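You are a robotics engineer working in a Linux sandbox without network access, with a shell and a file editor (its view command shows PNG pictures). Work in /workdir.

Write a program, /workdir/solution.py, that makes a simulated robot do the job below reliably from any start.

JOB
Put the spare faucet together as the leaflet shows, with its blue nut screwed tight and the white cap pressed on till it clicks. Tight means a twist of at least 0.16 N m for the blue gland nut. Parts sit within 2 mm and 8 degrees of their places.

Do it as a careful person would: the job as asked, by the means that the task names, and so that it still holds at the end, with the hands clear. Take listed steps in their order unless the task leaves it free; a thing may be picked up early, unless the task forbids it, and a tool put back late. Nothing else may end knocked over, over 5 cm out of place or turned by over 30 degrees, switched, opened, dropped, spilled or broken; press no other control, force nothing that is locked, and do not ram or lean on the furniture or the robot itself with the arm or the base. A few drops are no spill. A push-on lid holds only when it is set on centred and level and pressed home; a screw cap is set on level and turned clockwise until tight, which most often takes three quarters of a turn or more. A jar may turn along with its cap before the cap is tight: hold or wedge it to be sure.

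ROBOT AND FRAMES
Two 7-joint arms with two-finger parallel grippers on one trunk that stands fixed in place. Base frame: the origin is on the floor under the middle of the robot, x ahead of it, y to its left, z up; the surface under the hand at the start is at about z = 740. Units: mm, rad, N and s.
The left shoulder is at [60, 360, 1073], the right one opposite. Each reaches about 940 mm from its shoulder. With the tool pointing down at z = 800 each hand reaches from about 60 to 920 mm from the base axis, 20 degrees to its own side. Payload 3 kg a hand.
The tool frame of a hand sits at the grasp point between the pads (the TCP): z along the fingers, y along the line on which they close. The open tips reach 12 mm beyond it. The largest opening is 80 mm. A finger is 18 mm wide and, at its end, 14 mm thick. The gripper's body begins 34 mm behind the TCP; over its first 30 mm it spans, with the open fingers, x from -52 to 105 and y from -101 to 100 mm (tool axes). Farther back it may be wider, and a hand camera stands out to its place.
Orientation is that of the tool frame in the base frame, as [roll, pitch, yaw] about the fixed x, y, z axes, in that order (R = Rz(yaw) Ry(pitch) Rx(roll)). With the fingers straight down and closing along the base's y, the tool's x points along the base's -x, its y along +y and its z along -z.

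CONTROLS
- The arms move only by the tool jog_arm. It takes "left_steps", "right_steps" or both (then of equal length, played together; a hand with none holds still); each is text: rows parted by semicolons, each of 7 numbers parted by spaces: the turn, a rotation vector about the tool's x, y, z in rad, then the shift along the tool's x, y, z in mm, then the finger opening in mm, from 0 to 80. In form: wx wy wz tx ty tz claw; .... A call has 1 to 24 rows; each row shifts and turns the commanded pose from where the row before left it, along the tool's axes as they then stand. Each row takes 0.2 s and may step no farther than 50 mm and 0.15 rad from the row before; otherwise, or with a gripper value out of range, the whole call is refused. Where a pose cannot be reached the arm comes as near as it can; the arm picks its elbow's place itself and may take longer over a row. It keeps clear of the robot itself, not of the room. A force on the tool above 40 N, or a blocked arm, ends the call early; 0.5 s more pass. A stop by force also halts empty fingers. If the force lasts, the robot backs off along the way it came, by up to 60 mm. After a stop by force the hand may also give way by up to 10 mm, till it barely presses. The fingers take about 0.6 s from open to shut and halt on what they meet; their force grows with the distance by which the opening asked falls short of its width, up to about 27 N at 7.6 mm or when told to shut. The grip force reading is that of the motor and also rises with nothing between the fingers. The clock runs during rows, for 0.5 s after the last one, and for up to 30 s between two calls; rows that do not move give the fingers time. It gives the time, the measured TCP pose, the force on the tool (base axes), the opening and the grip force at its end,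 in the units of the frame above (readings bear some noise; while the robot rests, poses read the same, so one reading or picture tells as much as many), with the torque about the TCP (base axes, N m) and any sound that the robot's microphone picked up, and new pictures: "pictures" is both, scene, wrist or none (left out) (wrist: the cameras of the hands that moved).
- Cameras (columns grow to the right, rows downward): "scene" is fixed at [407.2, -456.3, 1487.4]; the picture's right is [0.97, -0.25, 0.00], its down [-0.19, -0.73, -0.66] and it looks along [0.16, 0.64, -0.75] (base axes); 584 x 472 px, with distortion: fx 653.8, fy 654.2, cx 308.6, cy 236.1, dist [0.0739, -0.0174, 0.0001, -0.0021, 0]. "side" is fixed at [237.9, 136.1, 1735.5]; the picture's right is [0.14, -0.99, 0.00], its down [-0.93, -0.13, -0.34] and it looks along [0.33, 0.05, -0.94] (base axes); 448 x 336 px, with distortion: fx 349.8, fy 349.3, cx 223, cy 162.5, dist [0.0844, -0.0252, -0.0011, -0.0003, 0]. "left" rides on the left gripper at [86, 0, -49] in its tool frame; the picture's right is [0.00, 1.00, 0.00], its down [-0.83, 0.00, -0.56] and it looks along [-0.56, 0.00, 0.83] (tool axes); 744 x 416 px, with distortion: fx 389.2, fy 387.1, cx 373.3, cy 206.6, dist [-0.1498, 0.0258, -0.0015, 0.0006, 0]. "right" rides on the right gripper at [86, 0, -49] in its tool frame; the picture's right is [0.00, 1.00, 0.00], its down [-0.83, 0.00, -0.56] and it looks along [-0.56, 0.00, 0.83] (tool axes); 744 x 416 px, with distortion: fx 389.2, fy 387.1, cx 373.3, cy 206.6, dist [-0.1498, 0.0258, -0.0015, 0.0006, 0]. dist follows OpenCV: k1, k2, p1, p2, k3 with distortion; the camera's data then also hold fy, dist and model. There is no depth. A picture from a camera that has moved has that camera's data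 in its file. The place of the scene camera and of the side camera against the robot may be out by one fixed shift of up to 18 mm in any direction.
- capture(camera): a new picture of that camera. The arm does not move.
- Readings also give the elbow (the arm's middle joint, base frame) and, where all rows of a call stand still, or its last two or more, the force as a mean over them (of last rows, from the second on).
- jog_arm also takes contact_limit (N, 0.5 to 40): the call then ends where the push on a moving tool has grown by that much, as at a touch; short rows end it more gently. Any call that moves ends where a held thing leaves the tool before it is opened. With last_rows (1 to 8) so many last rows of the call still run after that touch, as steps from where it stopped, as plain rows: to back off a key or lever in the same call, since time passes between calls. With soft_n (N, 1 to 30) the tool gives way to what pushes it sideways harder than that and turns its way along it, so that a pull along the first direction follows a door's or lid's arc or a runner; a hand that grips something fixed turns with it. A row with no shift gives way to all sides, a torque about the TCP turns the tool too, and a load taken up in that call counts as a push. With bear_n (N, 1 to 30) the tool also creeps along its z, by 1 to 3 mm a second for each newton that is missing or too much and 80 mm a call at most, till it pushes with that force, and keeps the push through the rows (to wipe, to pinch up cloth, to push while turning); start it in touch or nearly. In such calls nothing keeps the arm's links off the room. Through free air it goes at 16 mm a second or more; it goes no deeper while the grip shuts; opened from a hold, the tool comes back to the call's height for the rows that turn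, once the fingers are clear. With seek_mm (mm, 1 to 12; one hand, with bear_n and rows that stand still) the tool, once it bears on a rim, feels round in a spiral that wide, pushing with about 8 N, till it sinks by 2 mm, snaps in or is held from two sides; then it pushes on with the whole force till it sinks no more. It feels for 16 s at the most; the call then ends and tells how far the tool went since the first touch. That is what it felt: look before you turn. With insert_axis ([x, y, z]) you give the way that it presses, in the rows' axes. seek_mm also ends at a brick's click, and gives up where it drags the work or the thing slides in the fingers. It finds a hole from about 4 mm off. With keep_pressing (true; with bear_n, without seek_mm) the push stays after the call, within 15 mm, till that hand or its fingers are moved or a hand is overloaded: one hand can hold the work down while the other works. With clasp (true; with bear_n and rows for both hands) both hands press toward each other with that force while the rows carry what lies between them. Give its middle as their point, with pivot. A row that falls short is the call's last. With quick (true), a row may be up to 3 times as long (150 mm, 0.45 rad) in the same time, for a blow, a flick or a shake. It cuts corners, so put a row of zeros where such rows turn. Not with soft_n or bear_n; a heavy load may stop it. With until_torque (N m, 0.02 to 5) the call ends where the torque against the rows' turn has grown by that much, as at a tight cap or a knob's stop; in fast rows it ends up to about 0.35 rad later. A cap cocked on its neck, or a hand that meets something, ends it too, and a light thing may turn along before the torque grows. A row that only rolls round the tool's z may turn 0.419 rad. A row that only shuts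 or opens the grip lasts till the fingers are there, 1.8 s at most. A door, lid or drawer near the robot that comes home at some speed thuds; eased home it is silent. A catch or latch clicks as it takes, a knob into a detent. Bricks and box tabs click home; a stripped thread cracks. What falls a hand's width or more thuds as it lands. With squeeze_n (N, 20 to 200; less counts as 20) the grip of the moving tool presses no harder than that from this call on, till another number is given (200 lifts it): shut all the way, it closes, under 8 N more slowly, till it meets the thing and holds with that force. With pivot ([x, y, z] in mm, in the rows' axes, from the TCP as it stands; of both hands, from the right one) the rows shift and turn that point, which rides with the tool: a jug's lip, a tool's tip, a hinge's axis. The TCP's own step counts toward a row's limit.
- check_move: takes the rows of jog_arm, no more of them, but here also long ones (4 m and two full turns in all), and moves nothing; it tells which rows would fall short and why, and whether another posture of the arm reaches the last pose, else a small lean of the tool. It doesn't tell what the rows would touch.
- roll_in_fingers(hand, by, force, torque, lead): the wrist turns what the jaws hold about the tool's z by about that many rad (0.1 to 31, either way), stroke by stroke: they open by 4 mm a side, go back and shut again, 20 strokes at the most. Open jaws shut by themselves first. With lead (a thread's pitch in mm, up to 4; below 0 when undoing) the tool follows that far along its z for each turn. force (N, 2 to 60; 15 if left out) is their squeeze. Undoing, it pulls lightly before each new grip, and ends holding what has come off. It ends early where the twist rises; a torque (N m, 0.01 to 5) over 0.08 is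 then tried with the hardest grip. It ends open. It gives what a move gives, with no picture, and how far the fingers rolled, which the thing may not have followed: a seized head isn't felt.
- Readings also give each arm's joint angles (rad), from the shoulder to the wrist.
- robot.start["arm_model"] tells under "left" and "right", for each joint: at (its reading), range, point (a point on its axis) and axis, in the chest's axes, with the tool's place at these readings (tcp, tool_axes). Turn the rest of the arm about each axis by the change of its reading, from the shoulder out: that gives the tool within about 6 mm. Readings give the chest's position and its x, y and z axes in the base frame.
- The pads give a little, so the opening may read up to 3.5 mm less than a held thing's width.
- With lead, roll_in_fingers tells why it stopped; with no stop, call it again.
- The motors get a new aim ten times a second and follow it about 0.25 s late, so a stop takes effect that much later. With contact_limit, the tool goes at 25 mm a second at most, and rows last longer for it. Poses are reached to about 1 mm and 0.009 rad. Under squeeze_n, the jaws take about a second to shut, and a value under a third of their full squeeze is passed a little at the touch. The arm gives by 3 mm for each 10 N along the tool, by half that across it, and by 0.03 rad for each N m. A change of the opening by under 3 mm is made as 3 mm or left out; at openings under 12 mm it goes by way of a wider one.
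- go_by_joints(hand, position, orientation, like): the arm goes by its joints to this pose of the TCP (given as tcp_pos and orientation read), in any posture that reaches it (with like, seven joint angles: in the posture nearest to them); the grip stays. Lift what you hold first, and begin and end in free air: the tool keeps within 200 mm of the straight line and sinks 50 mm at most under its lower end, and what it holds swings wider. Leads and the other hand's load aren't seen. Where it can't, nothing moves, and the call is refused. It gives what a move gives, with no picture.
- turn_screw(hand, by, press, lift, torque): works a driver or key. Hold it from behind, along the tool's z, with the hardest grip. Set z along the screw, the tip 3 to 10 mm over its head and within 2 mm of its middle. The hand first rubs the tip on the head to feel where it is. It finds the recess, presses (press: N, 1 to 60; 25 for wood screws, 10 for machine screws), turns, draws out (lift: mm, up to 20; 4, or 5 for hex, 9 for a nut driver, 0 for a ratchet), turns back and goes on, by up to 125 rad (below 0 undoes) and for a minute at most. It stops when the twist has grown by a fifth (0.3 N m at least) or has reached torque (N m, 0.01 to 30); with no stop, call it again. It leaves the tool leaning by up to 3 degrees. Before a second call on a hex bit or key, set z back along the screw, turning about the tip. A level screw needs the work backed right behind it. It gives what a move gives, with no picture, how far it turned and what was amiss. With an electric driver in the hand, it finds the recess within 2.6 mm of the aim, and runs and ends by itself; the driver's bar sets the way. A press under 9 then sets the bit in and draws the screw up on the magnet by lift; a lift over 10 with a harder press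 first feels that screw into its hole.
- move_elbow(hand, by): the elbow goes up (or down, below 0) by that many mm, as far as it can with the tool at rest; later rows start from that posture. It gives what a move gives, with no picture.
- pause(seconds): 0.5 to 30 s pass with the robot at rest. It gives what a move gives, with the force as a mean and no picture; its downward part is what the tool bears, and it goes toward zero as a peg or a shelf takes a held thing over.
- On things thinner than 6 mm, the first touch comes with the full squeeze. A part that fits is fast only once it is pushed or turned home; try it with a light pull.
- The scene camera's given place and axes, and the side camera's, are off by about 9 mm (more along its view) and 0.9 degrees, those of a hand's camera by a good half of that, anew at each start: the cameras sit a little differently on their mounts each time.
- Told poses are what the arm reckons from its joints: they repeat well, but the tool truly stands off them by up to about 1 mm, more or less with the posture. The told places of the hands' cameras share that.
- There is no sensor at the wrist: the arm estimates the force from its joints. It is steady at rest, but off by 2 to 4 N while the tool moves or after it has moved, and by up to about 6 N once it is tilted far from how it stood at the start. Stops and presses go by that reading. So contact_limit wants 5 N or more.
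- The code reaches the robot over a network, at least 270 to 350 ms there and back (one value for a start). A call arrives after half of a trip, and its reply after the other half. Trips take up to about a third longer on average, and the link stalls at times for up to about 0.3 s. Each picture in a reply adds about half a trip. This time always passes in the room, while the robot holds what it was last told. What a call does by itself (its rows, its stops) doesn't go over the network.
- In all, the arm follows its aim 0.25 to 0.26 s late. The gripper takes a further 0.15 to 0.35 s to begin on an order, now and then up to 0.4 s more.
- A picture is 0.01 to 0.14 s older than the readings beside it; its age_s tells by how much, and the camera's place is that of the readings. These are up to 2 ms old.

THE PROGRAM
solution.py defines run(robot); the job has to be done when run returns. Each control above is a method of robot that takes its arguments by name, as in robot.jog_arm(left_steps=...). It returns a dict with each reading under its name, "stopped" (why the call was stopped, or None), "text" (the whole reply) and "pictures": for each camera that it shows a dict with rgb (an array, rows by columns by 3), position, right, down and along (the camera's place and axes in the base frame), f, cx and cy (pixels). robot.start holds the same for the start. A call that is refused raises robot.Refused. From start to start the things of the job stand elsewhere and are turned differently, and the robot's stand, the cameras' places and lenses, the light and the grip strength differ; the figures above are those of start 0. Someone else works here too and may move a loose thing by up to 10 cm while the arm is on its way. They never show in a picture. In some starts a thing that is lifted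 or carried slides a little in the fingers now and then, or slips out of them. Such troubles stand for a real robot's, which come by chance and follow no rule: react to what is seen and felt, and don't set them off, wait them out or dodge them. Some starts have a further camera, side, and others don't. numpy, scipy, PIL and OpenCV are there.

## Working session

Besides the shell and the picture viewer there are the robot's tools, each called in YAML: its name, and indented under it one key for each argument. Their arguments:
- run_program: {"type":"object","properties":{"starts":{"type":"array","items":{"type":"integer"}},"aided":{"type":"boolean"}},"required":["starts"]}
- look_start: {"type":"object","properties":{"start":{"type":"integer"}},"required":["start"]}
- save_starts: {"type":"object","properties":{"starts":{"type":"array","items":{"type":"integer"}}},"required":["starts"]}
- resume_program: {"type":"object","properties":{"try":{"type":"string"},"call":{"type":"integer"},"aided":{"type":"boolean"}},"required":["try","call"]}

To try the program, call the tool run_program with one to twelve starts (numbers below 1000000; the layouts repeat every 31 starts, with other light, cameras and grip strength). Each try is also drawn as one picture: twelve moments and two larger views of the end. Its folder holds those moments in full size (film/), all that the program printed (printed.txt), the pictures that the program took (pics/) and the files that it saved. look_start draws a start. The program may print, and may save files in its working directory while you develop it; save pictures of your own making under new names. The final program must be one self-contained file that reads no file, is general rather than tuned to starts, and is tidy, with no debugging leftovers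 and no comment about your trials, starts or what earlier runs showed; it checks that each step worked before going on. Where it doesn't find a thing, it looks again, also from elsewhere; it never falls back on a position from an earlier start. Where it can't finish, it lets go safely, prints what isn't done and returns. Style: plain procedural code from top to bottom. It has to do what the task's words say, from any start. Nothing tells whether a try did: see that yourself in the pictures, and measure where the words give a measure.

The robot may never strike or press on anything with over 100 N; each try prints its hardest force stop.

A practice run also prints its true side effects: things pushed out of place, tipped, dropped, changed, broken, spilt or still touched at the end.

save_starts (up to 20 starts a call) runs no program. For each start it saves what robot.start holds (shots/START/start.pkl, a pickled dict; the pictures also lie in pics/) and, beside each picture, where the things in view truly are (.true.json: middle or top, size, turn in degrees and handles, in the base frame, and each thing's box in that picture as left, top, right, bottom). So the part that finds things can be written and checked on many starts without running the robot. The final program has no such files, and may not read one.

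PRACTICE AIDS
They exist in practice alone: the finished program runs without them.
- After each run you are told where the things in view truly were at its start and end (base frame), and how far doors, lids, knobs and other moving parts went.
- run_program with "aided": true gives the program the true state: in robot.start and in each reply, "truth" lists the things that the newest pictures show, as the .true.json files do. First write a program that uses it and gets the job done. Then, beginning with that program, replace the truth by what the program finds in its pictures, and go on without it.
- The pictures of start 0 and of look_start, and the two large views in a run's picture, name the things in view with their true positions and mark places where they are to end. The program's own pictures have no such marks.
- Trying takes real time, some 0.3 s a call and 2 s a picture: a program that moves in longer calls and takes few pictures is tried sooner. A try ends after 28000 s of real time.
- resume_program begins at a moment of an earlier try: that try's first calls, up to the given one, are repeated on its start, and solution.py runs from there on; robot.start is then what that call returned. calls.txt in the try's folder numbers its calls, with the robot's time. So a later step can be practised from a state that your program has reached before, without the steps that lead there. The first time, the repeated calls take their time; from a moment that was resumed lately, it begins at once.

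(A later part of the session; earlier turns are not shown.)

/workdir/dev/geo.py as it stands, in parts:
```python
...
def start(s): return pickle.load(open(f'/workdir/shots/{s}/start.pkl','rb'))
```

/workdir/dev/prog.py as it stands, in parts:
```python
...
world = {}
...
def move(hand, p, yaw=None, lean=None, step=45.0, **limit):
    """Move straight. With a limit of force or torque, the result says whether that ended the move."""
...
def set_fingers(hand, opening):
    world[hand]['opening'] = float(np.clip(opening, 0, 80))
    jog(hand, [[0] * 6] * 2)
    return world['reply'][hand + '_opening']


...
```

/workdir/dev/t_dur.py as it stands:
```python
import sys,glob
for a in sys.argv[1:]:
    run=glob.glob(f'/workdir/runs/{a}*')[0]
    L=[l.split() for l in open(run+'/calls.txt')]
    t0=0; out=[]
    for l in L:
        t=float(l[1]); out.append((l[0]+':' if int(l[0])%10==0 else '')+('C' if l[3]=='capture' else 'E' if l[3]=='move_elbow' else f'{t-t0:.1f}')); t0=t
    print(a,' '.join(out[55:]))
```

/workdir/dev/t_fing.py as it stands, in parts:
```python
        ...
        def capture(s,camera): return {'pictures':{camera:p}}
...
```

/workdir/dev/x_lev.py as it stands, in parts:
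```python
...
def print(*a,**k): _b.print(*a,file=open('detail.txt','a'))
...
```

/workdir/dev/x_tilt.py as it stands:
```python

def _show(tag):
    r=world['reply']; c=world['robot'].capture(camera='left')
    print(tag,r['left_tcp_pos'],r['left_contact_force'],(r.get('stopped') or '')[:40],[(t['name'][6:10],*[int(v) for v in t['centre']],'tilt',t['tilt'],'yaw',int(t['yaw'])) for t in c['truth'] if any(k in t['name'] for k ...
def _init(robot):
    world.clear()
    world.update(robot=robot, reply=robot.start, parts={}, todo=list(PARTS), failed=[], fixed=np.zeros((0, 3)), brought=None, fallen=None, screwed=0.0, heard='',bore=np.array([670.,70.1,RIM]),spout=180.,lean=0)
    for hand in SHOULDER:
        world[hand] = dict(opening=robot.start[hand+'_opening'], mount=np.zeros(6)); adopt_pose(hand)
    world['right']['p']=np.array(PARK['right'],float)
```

View /workdir/dev/m.png

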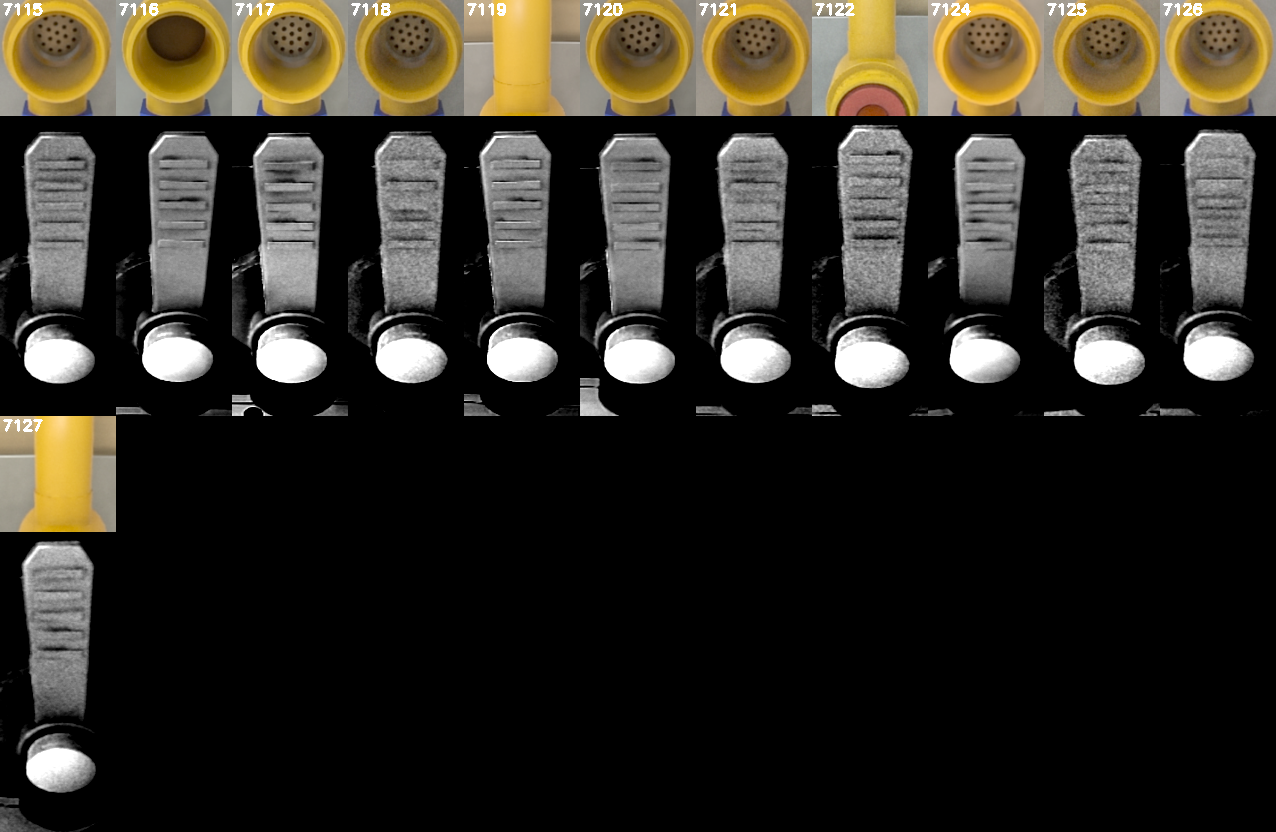

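run_program:
  starts: [7128,7129,7130,7131,7132,7133,7134,7135,7136,7137,7138,7139]

```text
start 7128: the program ran to its end; ended at 829 s after 492 calls; force stops 0; side effects: none; picture: runs/096_start7128/film.png
truly, at the start (base frame, mm): steel strainer cup middle [566.0, 145.0, 746.0], turned -88.0 degrees; black seat ring middle [628.0, 97.0, 745.0], turned 6.0 degrees; white valve disc middle [620.0, 192.0, 745.0], turned -105.0 degrees; brass spindle middle [656.0, 7.0, 766.0], turned -48.0 degrees; red packing ring middle [489.0, 262.0, 745.0], turned -171.0 degrees; blue faucet lever middle [717.0, -91.0, 746.0], turned 13.0 degrees; blue gland nut middle [782.0, 209.0, 748.0], turned -83.0 degrees; white lever cap middle [524.0, 94.0, 746.0], turned -93.0 degrees; faucet leaflet middle [966.0, 100.0, 873.0], turned -91.0 degrees
truly, at the end (base frame, mm): steel strainer cup middle [720.0, 70.0, 800.0], turned -77.0 degrees; black seat ring middle [720.0, 70.0, 811.0], turned 90.0 degrees; white valve disc middle [720.0, 70.0, 822.0], turned -91.0 degrees; brass spindle middle [720.0, 70.0, 854.0], turned -90.0 degrees; red packing ring middle [720.0, 70.0, 841.0], turned -44.0 degrees; blue faucet lever middle [692.0, 70.0, 867.0], turned -180.0 degrees; blue gland nut middle [720.0, 70.0, 844.0], turned -34.0 degrees; white lever cap middle [720.0, 70.0, 880.0], turned -84.0 degrees; fan wheel middle [620.0, -460.0, 761.0], turned -90.0 degrees
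fitting the packing ring: stopped in row 2 (left hand): the held thing left the tool; the commanded pose is now the measured one

start 7129: the program ran to its end; ended at 872 s after 512 calls; force stops 0; side effects: none; picture: runs/096_start7129/film.png
truly, at the start (base frame, mm): steel strainer cup middle [504.0, 231.0, 746.0], turned 46.0 degrees; black seat ring middle [739.0, 200.0, 745.0], turned 139.0 degrees; white valve disc middle [608.0, 239.0, 745.0], turned -118.0 degrees; brass spindle middle [609.0, 81.0, 766.0], turned -172.0 degrees; red packing ring middle [633.0, 311.0, 745.0], turned 70.0 degrees; blue faucet lever middle [808.0, -90.0, 746.0], turned -91.0 degrees; blue gland nut middle [628.0, 4.0, 748.0], turned 51.0 degrees; white lever cap middle [766.0, -142.0, 746.0], turned 36.0 degrees
truly, at the end (base frame, mm): steel strainer cup middle [721.0, 70.0, 800.0], turned 63.0 degrees; black seat ring middle [720.0, 70.0, 811.0], turned -179.0 degrees; white valve disc middle [720.0, 70.0, 822.0], turned -90.0 degrees; brass spindle middle [720.0, 70.0, 854.0], turned -89.0 degrees; red packing ring middle [720.0, 70.0, 841.0], turned 70.0 degrees; blue faucet lever middle [692.0, 69.0, 867.0], turned -179.0 degrees; blue gland nut middle [720.0, 70.0, 844.0], turned 24.0 degrees; white lever cap middle [720.0, 70.0, 880.0], turned 99.0 degrees; fan wheel middle [620.0, -460.0, 761.0], turned -90.0 degrees
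finishing the nut: the nut did not run down and tighten

start 7130: the program ran to its end; ended at 726 s after 440 calls; force stops 0; side effects: none; picture: runs/096_start7130/film.png
truly, at the start (base frame, mm): steel strainer cup middle [523.0, 340.0, 746.0], turned 26.0 degrees; black seat ring middle [761.0, 18.0, 745.0], turned -22.0 degrees; white valve disc middle [453.0, 209.0, 745.0], turned 14.0 degrees; brass spindle middle [549.0, -75.0, 766.0], turned 70.0 degrees; red packing ring middle [622.0, 95.0, 745.0], turned 74.0 degrees; blue faucet lever middle [669.0, 246.0, 746.0], turned 32.0 degrees; blue gland nut middle [587.0, 8.0, 748.0], turned 95.0 degrees; white lever cap middle [723.0, 469.0, 746.0], turned 109.0 degrees
truly, at the end (base frame, mm): steel strainer cup middle [720.0, 170.0, 800.0], turned 30.0 degrees; black seat ring middle [719.0, 170.0, 811.0], turned 10.0 degrees; white valve disc middle [720.0, 170.0, 822.0], turned 87.0 degrees; brass spindle middle [720.0, 170.0, 854.0], turned 90.0 degrees; red packing ring middle [720.0, 170.0, 841.0], turned 44.0 degrees; blue faucet lever middle [692.0, 170.0, 867.0], turned -180.0 degrees; blue gland nut middle [720.0, 170.0, 844.0], turned 125.0 degrees; white lever cap middle [720.0, 170.0, 880.0], turned 100.0 degrees; faucet leaflet middle [976.0, 243.0, 873.0], turned -91.0 degrees; fan wheel middle [620.0, -360.0, 761.0], turned -90.0 degrees

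start 7131: the program ran to its end; ended at 778 s after 489 calls; force stops 0; side effects: none; picture: runs/096_start7131/film.png
truly, at the start (base frame, mm): steel strainer cup middle [759.0, 277.0, 746.0], turned -43.0 degrees; black seat ring middle [448.0, -96.0, 745.0], turned -55.0 degrees; white valve disc middle [602.0, 349.0, 745.0], turned -3.0 degrees; brass spindle middle [610.0, -163.0, 766.0], turned -162.0 degrees; red packing ring middle [468.0, 229.0, 745.0], turned 15.0 degrees; blue faucet lever middle [757.0, -69.0, 746.0], turned -138.0 degrees; blue gland nut middle [535.0, -71.0, 748.0], turned 162.0 degrees; white lever cap middle [518.0, 270.0, 746.0], turned 166.0 degrees; faucet leaflet middle [919.0, 70.0, 873.0], turned -90.0 degrees
truly, at the end (base frame, mm): steel strainer cup middle [670.0, 70.0, 800.0], turned -26.0 degrees; black seat ring middle [670.0, 70.0, 811.0], turned 1.0 degrees; white valve disc middle [670.0, 71.0, 822.0], turned 91.0 degrees; brass spindle middle [670.0, 70.0, 854.0], turned -180.0 degrees; red packing ring middle [670.0, 70.0, 841.0], turned 35.0 degrees; blue faucet lever middle [642.0, 70.0, 867.0], turned -180.0 degrees; blue gland nut middle [670.0, 70.0, 844.0], turned -155.0 degrees; white lever cap middle [670.0, 70.0, 880.0], turned 176.0 degrees; fan wheel middle [570.0, -460.0, 761.0], turned -90.0 degrees

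start 7132: the program ran to its end; ended at 809 s after 492 calls; force stops 0; side effects: none; picture: runs/096_start7132/film.png
truly, at the start (base frame, mm): steel strainer cup middle [643.0, 419.0, 746.0], turned 145.0 degrees; black seat ring middle [573.0, 287.0, 745.0], turned -80.0 degrees; white valve disc middle [705.0, 444.0, 745.0], turned -44.0 degrees; brass spindle middle [640.0, 163.0, 766.0], turned 53.0 degrees; red packing ring middle [641.0, 80.0, 745.0], turned -175.0 degrees; blue faucet lever middle [702.0, 21.0, 746.0], turned -12.0 degrees; blue gland nut middle [531.0, -85.0, 748.0], turned -169.0 degrees; white lever cap middle [716.0, 361.0, 746.0], turned 145.0 degrees
truly, at the end (base frame, mm): steel strainer cup middle [720.0, 120.0, 800.0], turned 136.0 degrees; black seat ring middle [720.0, 120.0, 811.0], turned -71.0 degrees; white valve disc middle [720.0, 120.0, 822.0], turned -88.0 degrees; brass spindle middle [720.0, 120.0, 854.0], turned 180.0 degrees; red packing ring middle [720.0, 120.0, 841.0], turned 175.0 degrees; blue faucet lever middle [692.0, 120.0, 867.0], turned 180.0 degrees; blue gland nut middle [720.0, 120.0, 844.0], turned -126.0 degrees; white lever cap middle [720.0, 120.0, 880.0], turned 145.0 degrees; fan wheel middle [620.0, -410.0, 761.0], turned -90.0 degrees; faucet leaflet middle [940.0, 142.0, 873.0], turned -86.0 degrees

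start 7133: the program ran to its end; ended at 864 s after 515 calls; force stops 0; side effects: none; picture: runs/096_start7133/film.png
truly, at the start (base frame, mm): steel strainer cup middle [539.0, 342.0, 746.0], turned -75.0 degrees; black seat ring middle [530.0, 124.0, 745.0], turned -103.0 degrees; white valve disc middle [650.0, 0.0, 745.0], turned -175.0 degrees; brass spindle middle [688.0, -217.0, 766.0], turned -114.0 degrees; red packing ring middle [681.0, 219.0, 745.0], turned -86.0 degrees; blue faucet lever middle [569.0, -98.0, 746.0], turned 53.0 degrees; blue gland nut middle [566.0, 241.0, 748.0], turned -95.0 degrees; white lever cap middle [495.0, 222.0, 746.0], turned -8.0 degrees; faucet leaflet middle [921.0, 39.0, 873.0], turned -92.0 degrees
truly, at the end (base frame, mm): steel strainer cup middle [670.0, 120.0, 800.0], turned -80.0 degrees; black seat ring middle [670.0, 120.0, 811.0], turned -54.0 degrees; white valve disc middle [670.0, 120.0, 822.0], turned 89.0 degrees; brass spindle middle [670.0, 120.0, 854.0], turned -90.0 degrees; red packing ring middle [670.0, 120.0, 841.0], turned -6.0 degrees; blue faucet lever middle [642.0, 120.0, 867.0], turned 180.0 degrees; blue gland nut middle [670.0, 120.0, 844.0], turned -71.0 degrees; white lever cap middle [670.0, 120.0, 880.0], turned 12.0 degrees; fan wheel middle [570.0, -410.0, 761.0], turned -90.0 degrees

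start 7134: the program ran to its end; ended at 836 s after 518 calls; force stops 0; side effects: none; picture: runs/096_start7134/film.png
truly, at the start (base frame, mm): steel strainer cup middle [564.0, 104.0, 746.0], turned 28.0 degrees; black seat ring middle [618.0, 36.0, 745.0], turned -151.0 degrees; white valve disc middle [471.0, 142.0, 745.0], turned 81.0 degrees; brass spindle middle [698.0, -230.0, 766.0], turned 2.0 degrees; red packing ring middle [677.0, 334.0, 745.0], turned -108.0 degrees; blue faucet lever middle [609.0, -79.0, 746.0], turned 62.0 degrees; blue gland nut middle [568.0, 189.0, 748.0], turned -79.0 degrees; white lever cap middle [679.0, -41.0, 746.0], turned 44.0 degrees
truly, at the end (base frame, mm): steel strainer cup middle [720.0, 70.0, 800.0], turned 52.0 degrees; black seat ring middle [720.0, 69.0, 811.0], turned -152.0 degrees; white valve disc middle [720.0, 70.0, 822.0], turned 89.0 degrees; brass spindle middle [720.0, 70.0, 854.0], turned 90.0 degrees; red packing ring middle [720.0, 70.0, 841.0], turned -108.0 degrees; blue faucet lever middle [692.0, 70.0, 867.0], turned -180.0 degrees; blue gland nut middle [720.0, 70.0, 844.0], turned -59.0 degrees; white lever cap middle [720.0, 70.0, 880.0], turned -7.0 degrees; fan wheel middle [620.0, -460.0, 761.0], turned -90.0 degrees

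start 7135: the program ran to its end; ended at 872 s after 517 calls; force stops 0; side effects: none; picture: runs/096_start7135/film.png
truly, at the start (base frame, mm): steel strainer cup middle [823.0, 243.0, 746.0], turned -134.0 degrees; black seat ring middle [812.0, -145.0, 745.0], turned 96.0 degrees; white valve disc middle [653.0, -18.0, 745.0], turned 54.0 degrees; brass spindle middle [731.0, 194.0, 766.0], turned -15.0 degrees; red packing ring middle [594.0, 194.0, 745.0], turned -19.0 degrees; blue faucet lever middle [503.0, -68.0, 746.0], turned -109.0 degrees; blue gland nut middle [626.0, 74.0, 748.0], turned -63.0 degrees; white lever cap middle [735.0, -61.0, 746.0], turned -2.0 degrees
truly, at the end (base frame, mm): steel strainer cup middle [720.0, 70.0, 800.0], turned -121.0 degrees; black seat ring middle [720.0, 70.0, 811.0], turned 164.0 degrees; white valve disc middle [720.0, 70.0, 822.0], turned -91.0 degrees; brass spindle middle [720.0, 70.0, 854.0], turned 0.0 degrees; red packing ring middle [721.0, 70.0, 841.0], turned 28.0 degrees; blue faucet lever middle [692.0, 70.0, 867.0], turned 180.0 degrees; blue gland nut middle [720.0, 70.0, 844.0], turned -17.0 degrees; white lever cap middle [720.0, 70.0, 880.0], turned -9.0 degrees; fan wheel middle [620.0, -460.0, 761.0], turned -90.0 degrees
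fitting the cap: stopped in row 3 (left hand): the held thing left the tool; the commanded pose is now the measured one

start 7136: the program ran to its end; ended at 815 s after 487 calls; force stops 0; side effects: none; picture: runs/096_start7136/film.png
truly, at the start (base frame, mm): steel strainer cup middle [561.0, -28.0, 746.0], turned 37.0 degrees; black seat ring middle [648.0, 299.0, 745.0], turned 174.0 degrees; white valve disc middle [600.0, 97.0, 745.0], turned -95.0 degrees; brass spindle middle [678.0, -119.0, 766.0], turned -39.0 degrees; red packing ring middle [713.0, 417.0, 745.0], turned -69.0 degrees; blue faucet lever middle [773.0, -7.0, 746.0], turned 6.0 degrees; blue gland nut middle [586.0, -191.0, 748.0], turned 122.0 degrees; white lever cap middle [505.0, 112.0, 746.0], turned 156.0 degrees
truly, at the end (base frame, mm): steel strainer cup middle [670.0, 70.0, 800.0], turned 119.0 degrees; black seat ring middle [670.0, 70.0, 811.0], turned -160.0 degrees; white valve disc middle [670.0, 70.0, 822.0], turned 92.0 degrees; brass spindle middle [670.0, 69.0, 854.0], turned 0.0 degrees; red packing ring middle [670.0, 70.0, 841.0], turned -69.0 degrees; blue faucet lever middle [642.0, 69.0, 867.0], turned -180.0 degrees; blue gland nut middle [670.0, 70.0, 844.0], turned 177.0 degrees; white lever cap middle [670.0, 69.0, 880.0], turned -170.0 degrees; fan wheel middle [570.0, -460.0, 761.0], turned -90.0 degrees; faucet leaflet middle [929.0, 154.0, 873.0], turned -89.0 degrees
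fitting the disc: stopped in row 6 (left hand): the held thing left the tool; the commanded pose is now the measured one

start 7137: the program ran to its end; ended at 879 s after 522 calls; force stops 0; side effects: none; picture: runs/096_start7137/film.png
truly, at the start (base frame, mm): steel strainer cup middle [829.0, 213.0, 746.0], turned 89.0 degrees; black seat ring middle [721.0, -204.0, 745.0], turned 164.0 degrees; white valve disc middle [749.0, -32.0, 745.0], turned 88.0 degrees; brass spindle middle [868.0, -150.0, 766.0], turned 29.0 degrees; red packing ring middle [844.0, 274.0, 745.0], turned 86.0 degrees; blue faucet lever middle [658.0, -96.0, 746.0], turned -109.0 degrees; blue gland nut middle [746.0, 184.0, 748.0], turned 87.0 degrees; white lever cap middle [593.0, 13.0, 746.0], turned 91.0 degrees
truly, at the end (base frame, mm): steel strainer cup middle [770.0, 71.0, 800.0], turned 59.0 degrees; black seat ring middle [770.0, 70.0, 811.0], turned -138.0 degrees; white valve disc middle [770.0, 70.0, 822.0], turned 89.0 degrees; brass spindle middle [770.0, 70.0, 854.0], turned 89.0 degrees; red packing ring middle [770.0, 70.0, 841.0], turned 96.0 degrees; blue faucet lever middle [742.0, 71.0, 867.0], turned 179.0 degrees; blue gland nut middle [770.0, 70.0, 844.0], turned 142.0 degrees; white lever cap middle [770.0, 70.0, 880.0], turned 121.0 degrees; fan wheel middle [670.0, -460.0, 761.0], turned -90.0 degrees

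start 7138: the program ran to its end; ended at 684 s after 405 calls; force stops 0; side effects: none; picture: runs/096_start7138/film.png
truly, at the start (base frame, mm): steel strainer cup middle [616.0, 262.0, 746.0], turned -74.0 degrees; black seat ring middle [610.0, -32.0, 745.0], turned 95.0 degrees; white valve disc middle [600.0, 354.0, 745.0], turned -64.0 degrees; brass spindle middle [503.0, -125.0, 766.0], turned -35.0 degrees; red packing ring middle [472.0, 117.0, 745.0], turned -56.0 degrees; blue faucet lever middle [565.0, -242.0, 746.0], turned -30.0 degrees; blue gland nut middle [668.0, 189.0, 748.0], turned -93.0 degrees; white lever cap middle [724.0, 407.0, 746.0], turned -1.0 degrees
truly, at the end (base frame, mm): steel strainer cup middle [720.0, 70.0, 800.0], turned -59.0 degrees; black seat ring middle [720.0, 70.0, 811.0], turned 166.0 degrees; white valve disc middle [720.0, 70.0, 822.0], turned 91.0 degrees; red packing ring middle [721.0, 70.0, 841.0], turned -26.0 degrees; blue faucet lever middle [692.0, 70.0, 867.0], turned 179.0 degrees; blue gland nut middle [720.0, 70.0, 844.0], turned -53.0 degrees; white lever cap middle [720.0, 70.0, 880.0], turned -1.0 degrees; fan wheel middle [620.0, -460.0, 761.0], turned -90.0 degrees

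start 7139: the program ran to its end; ended at 867 s after 523 calls; force stops 0; side effects: none; picture: runs/096_start7139/film.png
truly, at the start (base frame, mm): steel strainer cup middle [476.0, 231.0, 746.0], turned 84.0 degrees; black seat ring middle [725.0, -170.0, 745.0], turned 143.0 degrees; white valve disc middle [694.0, -83.0, 745.0], turned -111.0 degrees; brass spindle middle [755.0, -84.0, 766.0], turned 1.0 degrees; red packing ring middle [546.0, 59.0, 745.0], turned -40.0 degrees; blue faucet lever middle [599.0, -204.0, 746.0], turned -107.0 degrees; blue gland nut middle [677.0, 222.0, 748.0], turned -72.0 degrees; white lever cap middle [646.0, -22.0, 746.0], turned -20.0 degrees
truly, at the end (base frame, mm): steel strainer cup middle [720.0, 71.0, 800.0], turned 103.0 degrees; black seat ring middle [719.0, 71.0, 811.0], turned -117.0 degrees; white valve disc middle [720.0, 70.0, 822.0], turned 90.0 degrees; brass spindle middle [720.0, 70.0, 854.0], turned 0.0 degrees; red packing ring middle [720.0, 70.0, 841.0], turned -11.0 degrees; blue faucet lever middle [692.0, 70.0, 867.0], turned 180.0 degrees; blue gland nut middle [720.0, 70.0, 844.0], turned -63.0 degrees; white lever cap middle [720.0, 70.0, 880.0], turned -80.0 degrees; fan wheel middle [620.0, -460.0, 761.0], turned -90.0 degrees
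fitting the seat ring: the fingers did not shut on it
```

```bash
cd /workdir; python dev/t_dur.py 096_start7129 | tr ' ' '\n' | tail -n +270 | tr '\n' ' '; echo; python dev/t_end.py 096
```

```text
4.9 1.1 2.1 5.2 2.1 4.9 330:1.0 1.1 1.1 2.3 3.1 1.7 3.9 1.1 1.0 1.1 340:2.3 1.3 1.5 1.1 2.3 1.2 1.5 1.7 3.3 1.0 350:1.1 E 1.7 1.7 1.7 1.7 1.7 1.8 1.8 1.1 360:1.1 1.2 C 1.5 2.9 1.1 2.9 1.5 C 1.9 370:1.5 1.8 C 2.1 4.4 1.7 C 2.2 5.8 2.7 380:1.7 C 2.2 4.4 1.4 C 2.0 1.3 1.9 C 390:2.5 2.3 1.7 1.1 1.1 C 1.5 C 1.7 1.9 400:1.7 2.2 5.4 2.1 1.1 2.4 1.7 2.1 2.0 1.7 410:1.7 E 1.8 E 1.6 E 1.8 E 1.1 3.5 420:1.7 1.0 1.1 1.1 C 1.6 C 1.6 2.0 1.6 430:2.1 2.8 1.1 1.1 1.2 1.1 1.1 1.1 4.1 1.7 440:1.3 1.3 1.1 1.1 1.2 C 1.3 C 3.4 1.1 450:E 1.7 1.7 1.7 1.7 1.7 1.7 1.7 1.1 1.1 460:C 1.6 C 1.8 1.8 1.1 1.1 1.1 1.7 2.1 470:3.6 2.1 1.2 2.4 1.7 2.1 2.1 1.7 1.7 1.7 480:1.7 1.7 3.6 1.7 1.1 1.1 C 1.8 C 1.7 490:1.9 1.8 2.1 2.7 1.4 1.0 1.2 2.4 2.2 2.5 500:1.3 1.4 1.1 1.1 1.1 C 1.5 1.1 1.1 1.1 510:C 3.4 1.0 
```

View /workdir/dev/m.png

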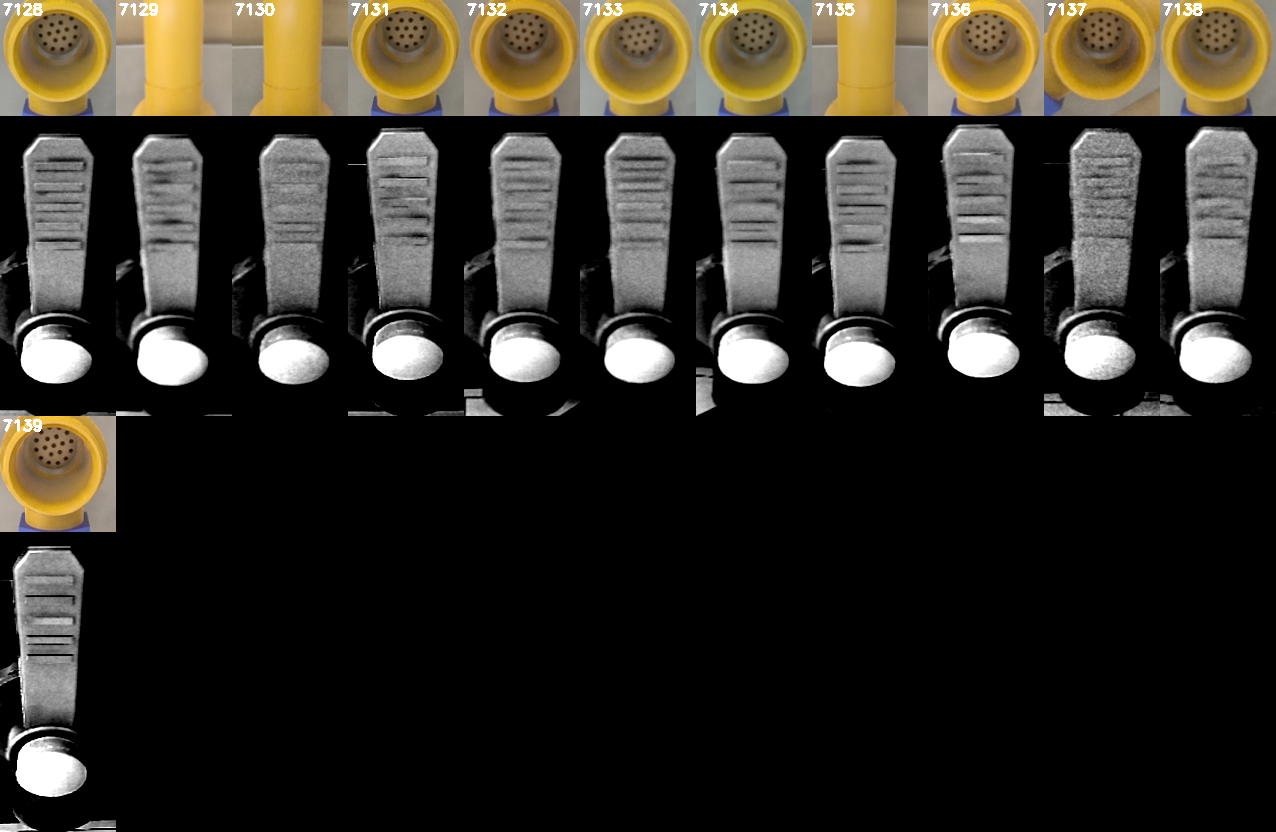

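```bash
cd /workdir; python dev/t_dur.py 096_start7129 | tr ' ' '\n' | sed -n '190,296p' | tr '\n' ' '; echo
cat > dev/x_e.py <<'E'

def run(robot):
    _init(robot); hand='left'; p=world[hand]['p'].copy(); world[hand]['opening']=54
    print('at',p,world[hand]['yaw'],robot.start['left_opening'])
    yaw=world[hand]['yaw']
    set_fingers(hand,0); t0=world['reply']['left_wrist_torque'][2]
    def nut():
        c=robot.capture(camera='left'); return [(t['centre'],t['yaw']) for t in c['truth'] if 'gland' in t['name']]
    print('shut',world['reply']['left_opening'],t0,nut())
    for k in range(1,6):
        move(hand,p,yaw-0.3*k); print(round(world[hand]['yaw']-yaw,1),round(world['reply']['left_wrist_torque'][2]-t0,2),nut())
    print(move(hand,p,yaw-30,until_torque=0.16),round(world[hand]['yaw']-yaw,1),world['reply']['stopped'],nut())
    set_fingers(hand,54); print(nut())
E
cat dev/prog.py dev/x_tilt.py dev/x_e.py > solution.py
```

```text
C 1.6 1.8 2.4 2.1 2.5 250:1.1 1.1 1.1 5.8 1.8 1.7 1.5 1.2 1.1 C 260:2.1 1.2 1.1 1.2 1.0 1.9 1.1 2.2 2.3 1.5 270:2.1 2.2 2.0 1.5 1.5 2.1 1.3 1.1 1.9 1.1 280:2.2 3.5 1.7 5.2 2.1 3.6 1.7 4.9 2.1 5.6 290:1.6 4.9 2.2 3.6 1.6 4.9 2.2 2.9 1.8 2.9 300:2.2 3.4 1.5 4.9 1.0 3.0 3.5 2.2 4.9 2.2 310:1.9 1.5 1.7 2.2 3.5 1.7 4.9 2.2 6.2 1.5 320:4.9 2.2 6.3 1.7 4.9 1.1 2.1 5.2 2.1 4.9 330:1.0 1.1 1.1 2.3 3.1 1.7 3.9 1.1 1.0 1.1 340:2.3 1.3 1.5 1.1 2.3 1.2 1.5 1.7 3.3 1.0 350:1.1 
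```

resume_program:
  try: "096_start7129"
  call: 346
  aided: true

```text
start 7129: the program ran to its end; ended at 615 s after 16 calls; force stops 0; side effects: none; picture: runs/097_start7129/film.png
truly, at the start (base frame, mm): steel strainer cup middle [504.0, 231.0, 746.0], turned 46.0 degrees; black seat ring middle [739.0, 200.0, 745.0], turned 139.0 degrees; white valve disc middle [608.0, 239.0, 745.0], turned -118.0 degrees; brass spindle middle [609.0, 81.0, 766.0], turned -172.0 degrees; red packing ring middle [633.0, 311.0, 745.0], turned 70.0 degrees; blue faucet lever middle [808.0, -90.0, 746.0], turned -91.0 degrees; blue gland nut middle [628.0, 4.0, 748.0], turned 51.0 degrees; white lever cap middle [766.0, -142.0, 746.0], turned 36.0 degrees
truly, at the end (base frame, mm): steel strainer cup middle [721.0, 70.0, 800.0], turned 63.0 degrees; black seat ring middle [720.0, 70.0, 811.0], turned -179.0 degrees; white valve disc middle [720.0, 70.0, 822.0], turned -90.0 degrees; brass spindle middle [720.0, 70.0, 854.0], turned -89.0 degrees; red packing ring middle [719.0, 70.0, 841.0], turned 70.0 degrees; blue faucet lever middle [808.0, -90.0, 746.0], turned -91.0 degrees; blue gland nut middle [720.0, 70.0, 844.0], turned 24.0 degrees; white lever cap middle [766.0, -142.0, 746.0], turned 36.0 degrees; faucet leaflet middle [968.0, 107.0, 873.0], turned -93.0 degrees; fan wheel middle [620.0, -460.0, 761.0], turned -90.0 degrees
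at [719.5  70.2 857.5] 18.712380670673284 54.0
shut 43.8 -0.17 [([720.0, 70.0, 844.0], 24.0)]
-0.3 0.19 [([720.0, 70.0, 844.0], 24.0)]
-0.6 0.14 [([720.0, 70.0, 844.0], 24.0)]
-0.9 0.19 [([720.0, 70.0, 844.0], 23.0)]
-1.2 0.2 [([720.0, 70.0, 844.0], 23.0)]
-1.5 0.28 [([720.0, 70.0, 844.0], 23.0)]
True -4.5 stopped in row 2 (left hand): the torque grew by the amount asked; the commanded pose is now the measured one [([720.0, 70.0, 844.0], 24.0)]
[([720.0, 70.0, 844.0], 24.0)]
```

```bash
cd /workdir; cp dev/final_v11.py solution.py; cmp solution.py runs/096_start7139/solution.py && cmp solution.py runs/095_start7115/solution.py && echo "identical to the tested build"; wc -l solution.py; sed -n 1,30p solution.py; grep -nE "open\(|pickle|truth|imwrite|imread|_log|debug|trial|start [0-9]" solution.py; grep -n "print(" solution.py; cat runs/09[56]_start*/printed.txt | cut -c1-90
```

```text
identical to the tested build
1508 solution.py
"""Put the spare faucet together in the leaflet's order.

The left hand surveys the table, calibrates its camera on the faucet's bore and fits the parts
one by one. A part that it cannot take as it must go in is first moved to a free spot.
Lengths are in mm and angles in degrees, in the base frame unless said otherwise.
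"""
import contextlib
import itertools

import cv2
import numpy as np
from scipy import ndimage
from scipy.optimize import least_squares
from scipy.spatial.distance import cdist
from scipy.spatial.transform import Rotation

TABLE = 740.0
RIM = TABLE + 105.0          # top of the faucet's bore
CARRY = RIM + 80.0           # height of the TCP on the way
TIP = 12.5                   # the fingertips reach this far beyond the TCP
WRIST = 207.0                # from the TCP back to the wrist
WRIST_OFFSET = 88.0          # from there sideways to the end of the forearm
ARM = 710.0                  # from the shoulder to the end of the forearm, not quite stretched
SHOULDER = {'left': np.array([60.0, 360.0, 1073.0]), 'right': np.array([60.0, -360.0, 1073.0])}
SIDE = {'left': 1, 'right': -1}           # the arms mirror each other
PARK = {'left': (600, 370, 1020), 'right': (360, -540, 1060)}
CAMERA = np.array([86.0, 0.0, -49.0])     # in the tool frame
SIGHT = np.array([-0.563, 0.0, 0.827])
# Boxes round half of the hand in the tool frame: its body in three steps, a plug, the camera, its strut, the wrist.
HAND = [[(-20, 0, -55), (20, 101, -34)], [(-26, 0, -80), (26, 101, -55)], [(-34, 0, -160), (34, 101, -80)],
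1441:            print(f'{task}: {trouble}')
1504:        print(f'Not done: {", ".join(world["todo"])} ({reason})')
1508:        print(f'The hands are not clear ({reason})')
fitting the strainer: stopped in row 4 (left hand): the held thing left the tool; the comm
fitting the spindle: stopped in row 5 (left hand): the held thing left the tool; the comma
fitting the spindle: stopped in row 6 (left hand): the held thing left the tool; the comma
fitting the packing ring: stopped in row 2 (left hand): the held thing left the tool; the 
finishing the nut: the nut did not run down and tighten
fitting the cap: stopped in row 3 (left hand): the held thing left the tool; the commanded
fitting the disc: stopped in row 6 (left hand): the held thing left the tool; the commande
fitting the seat ring: the fingers did not shut on it
```

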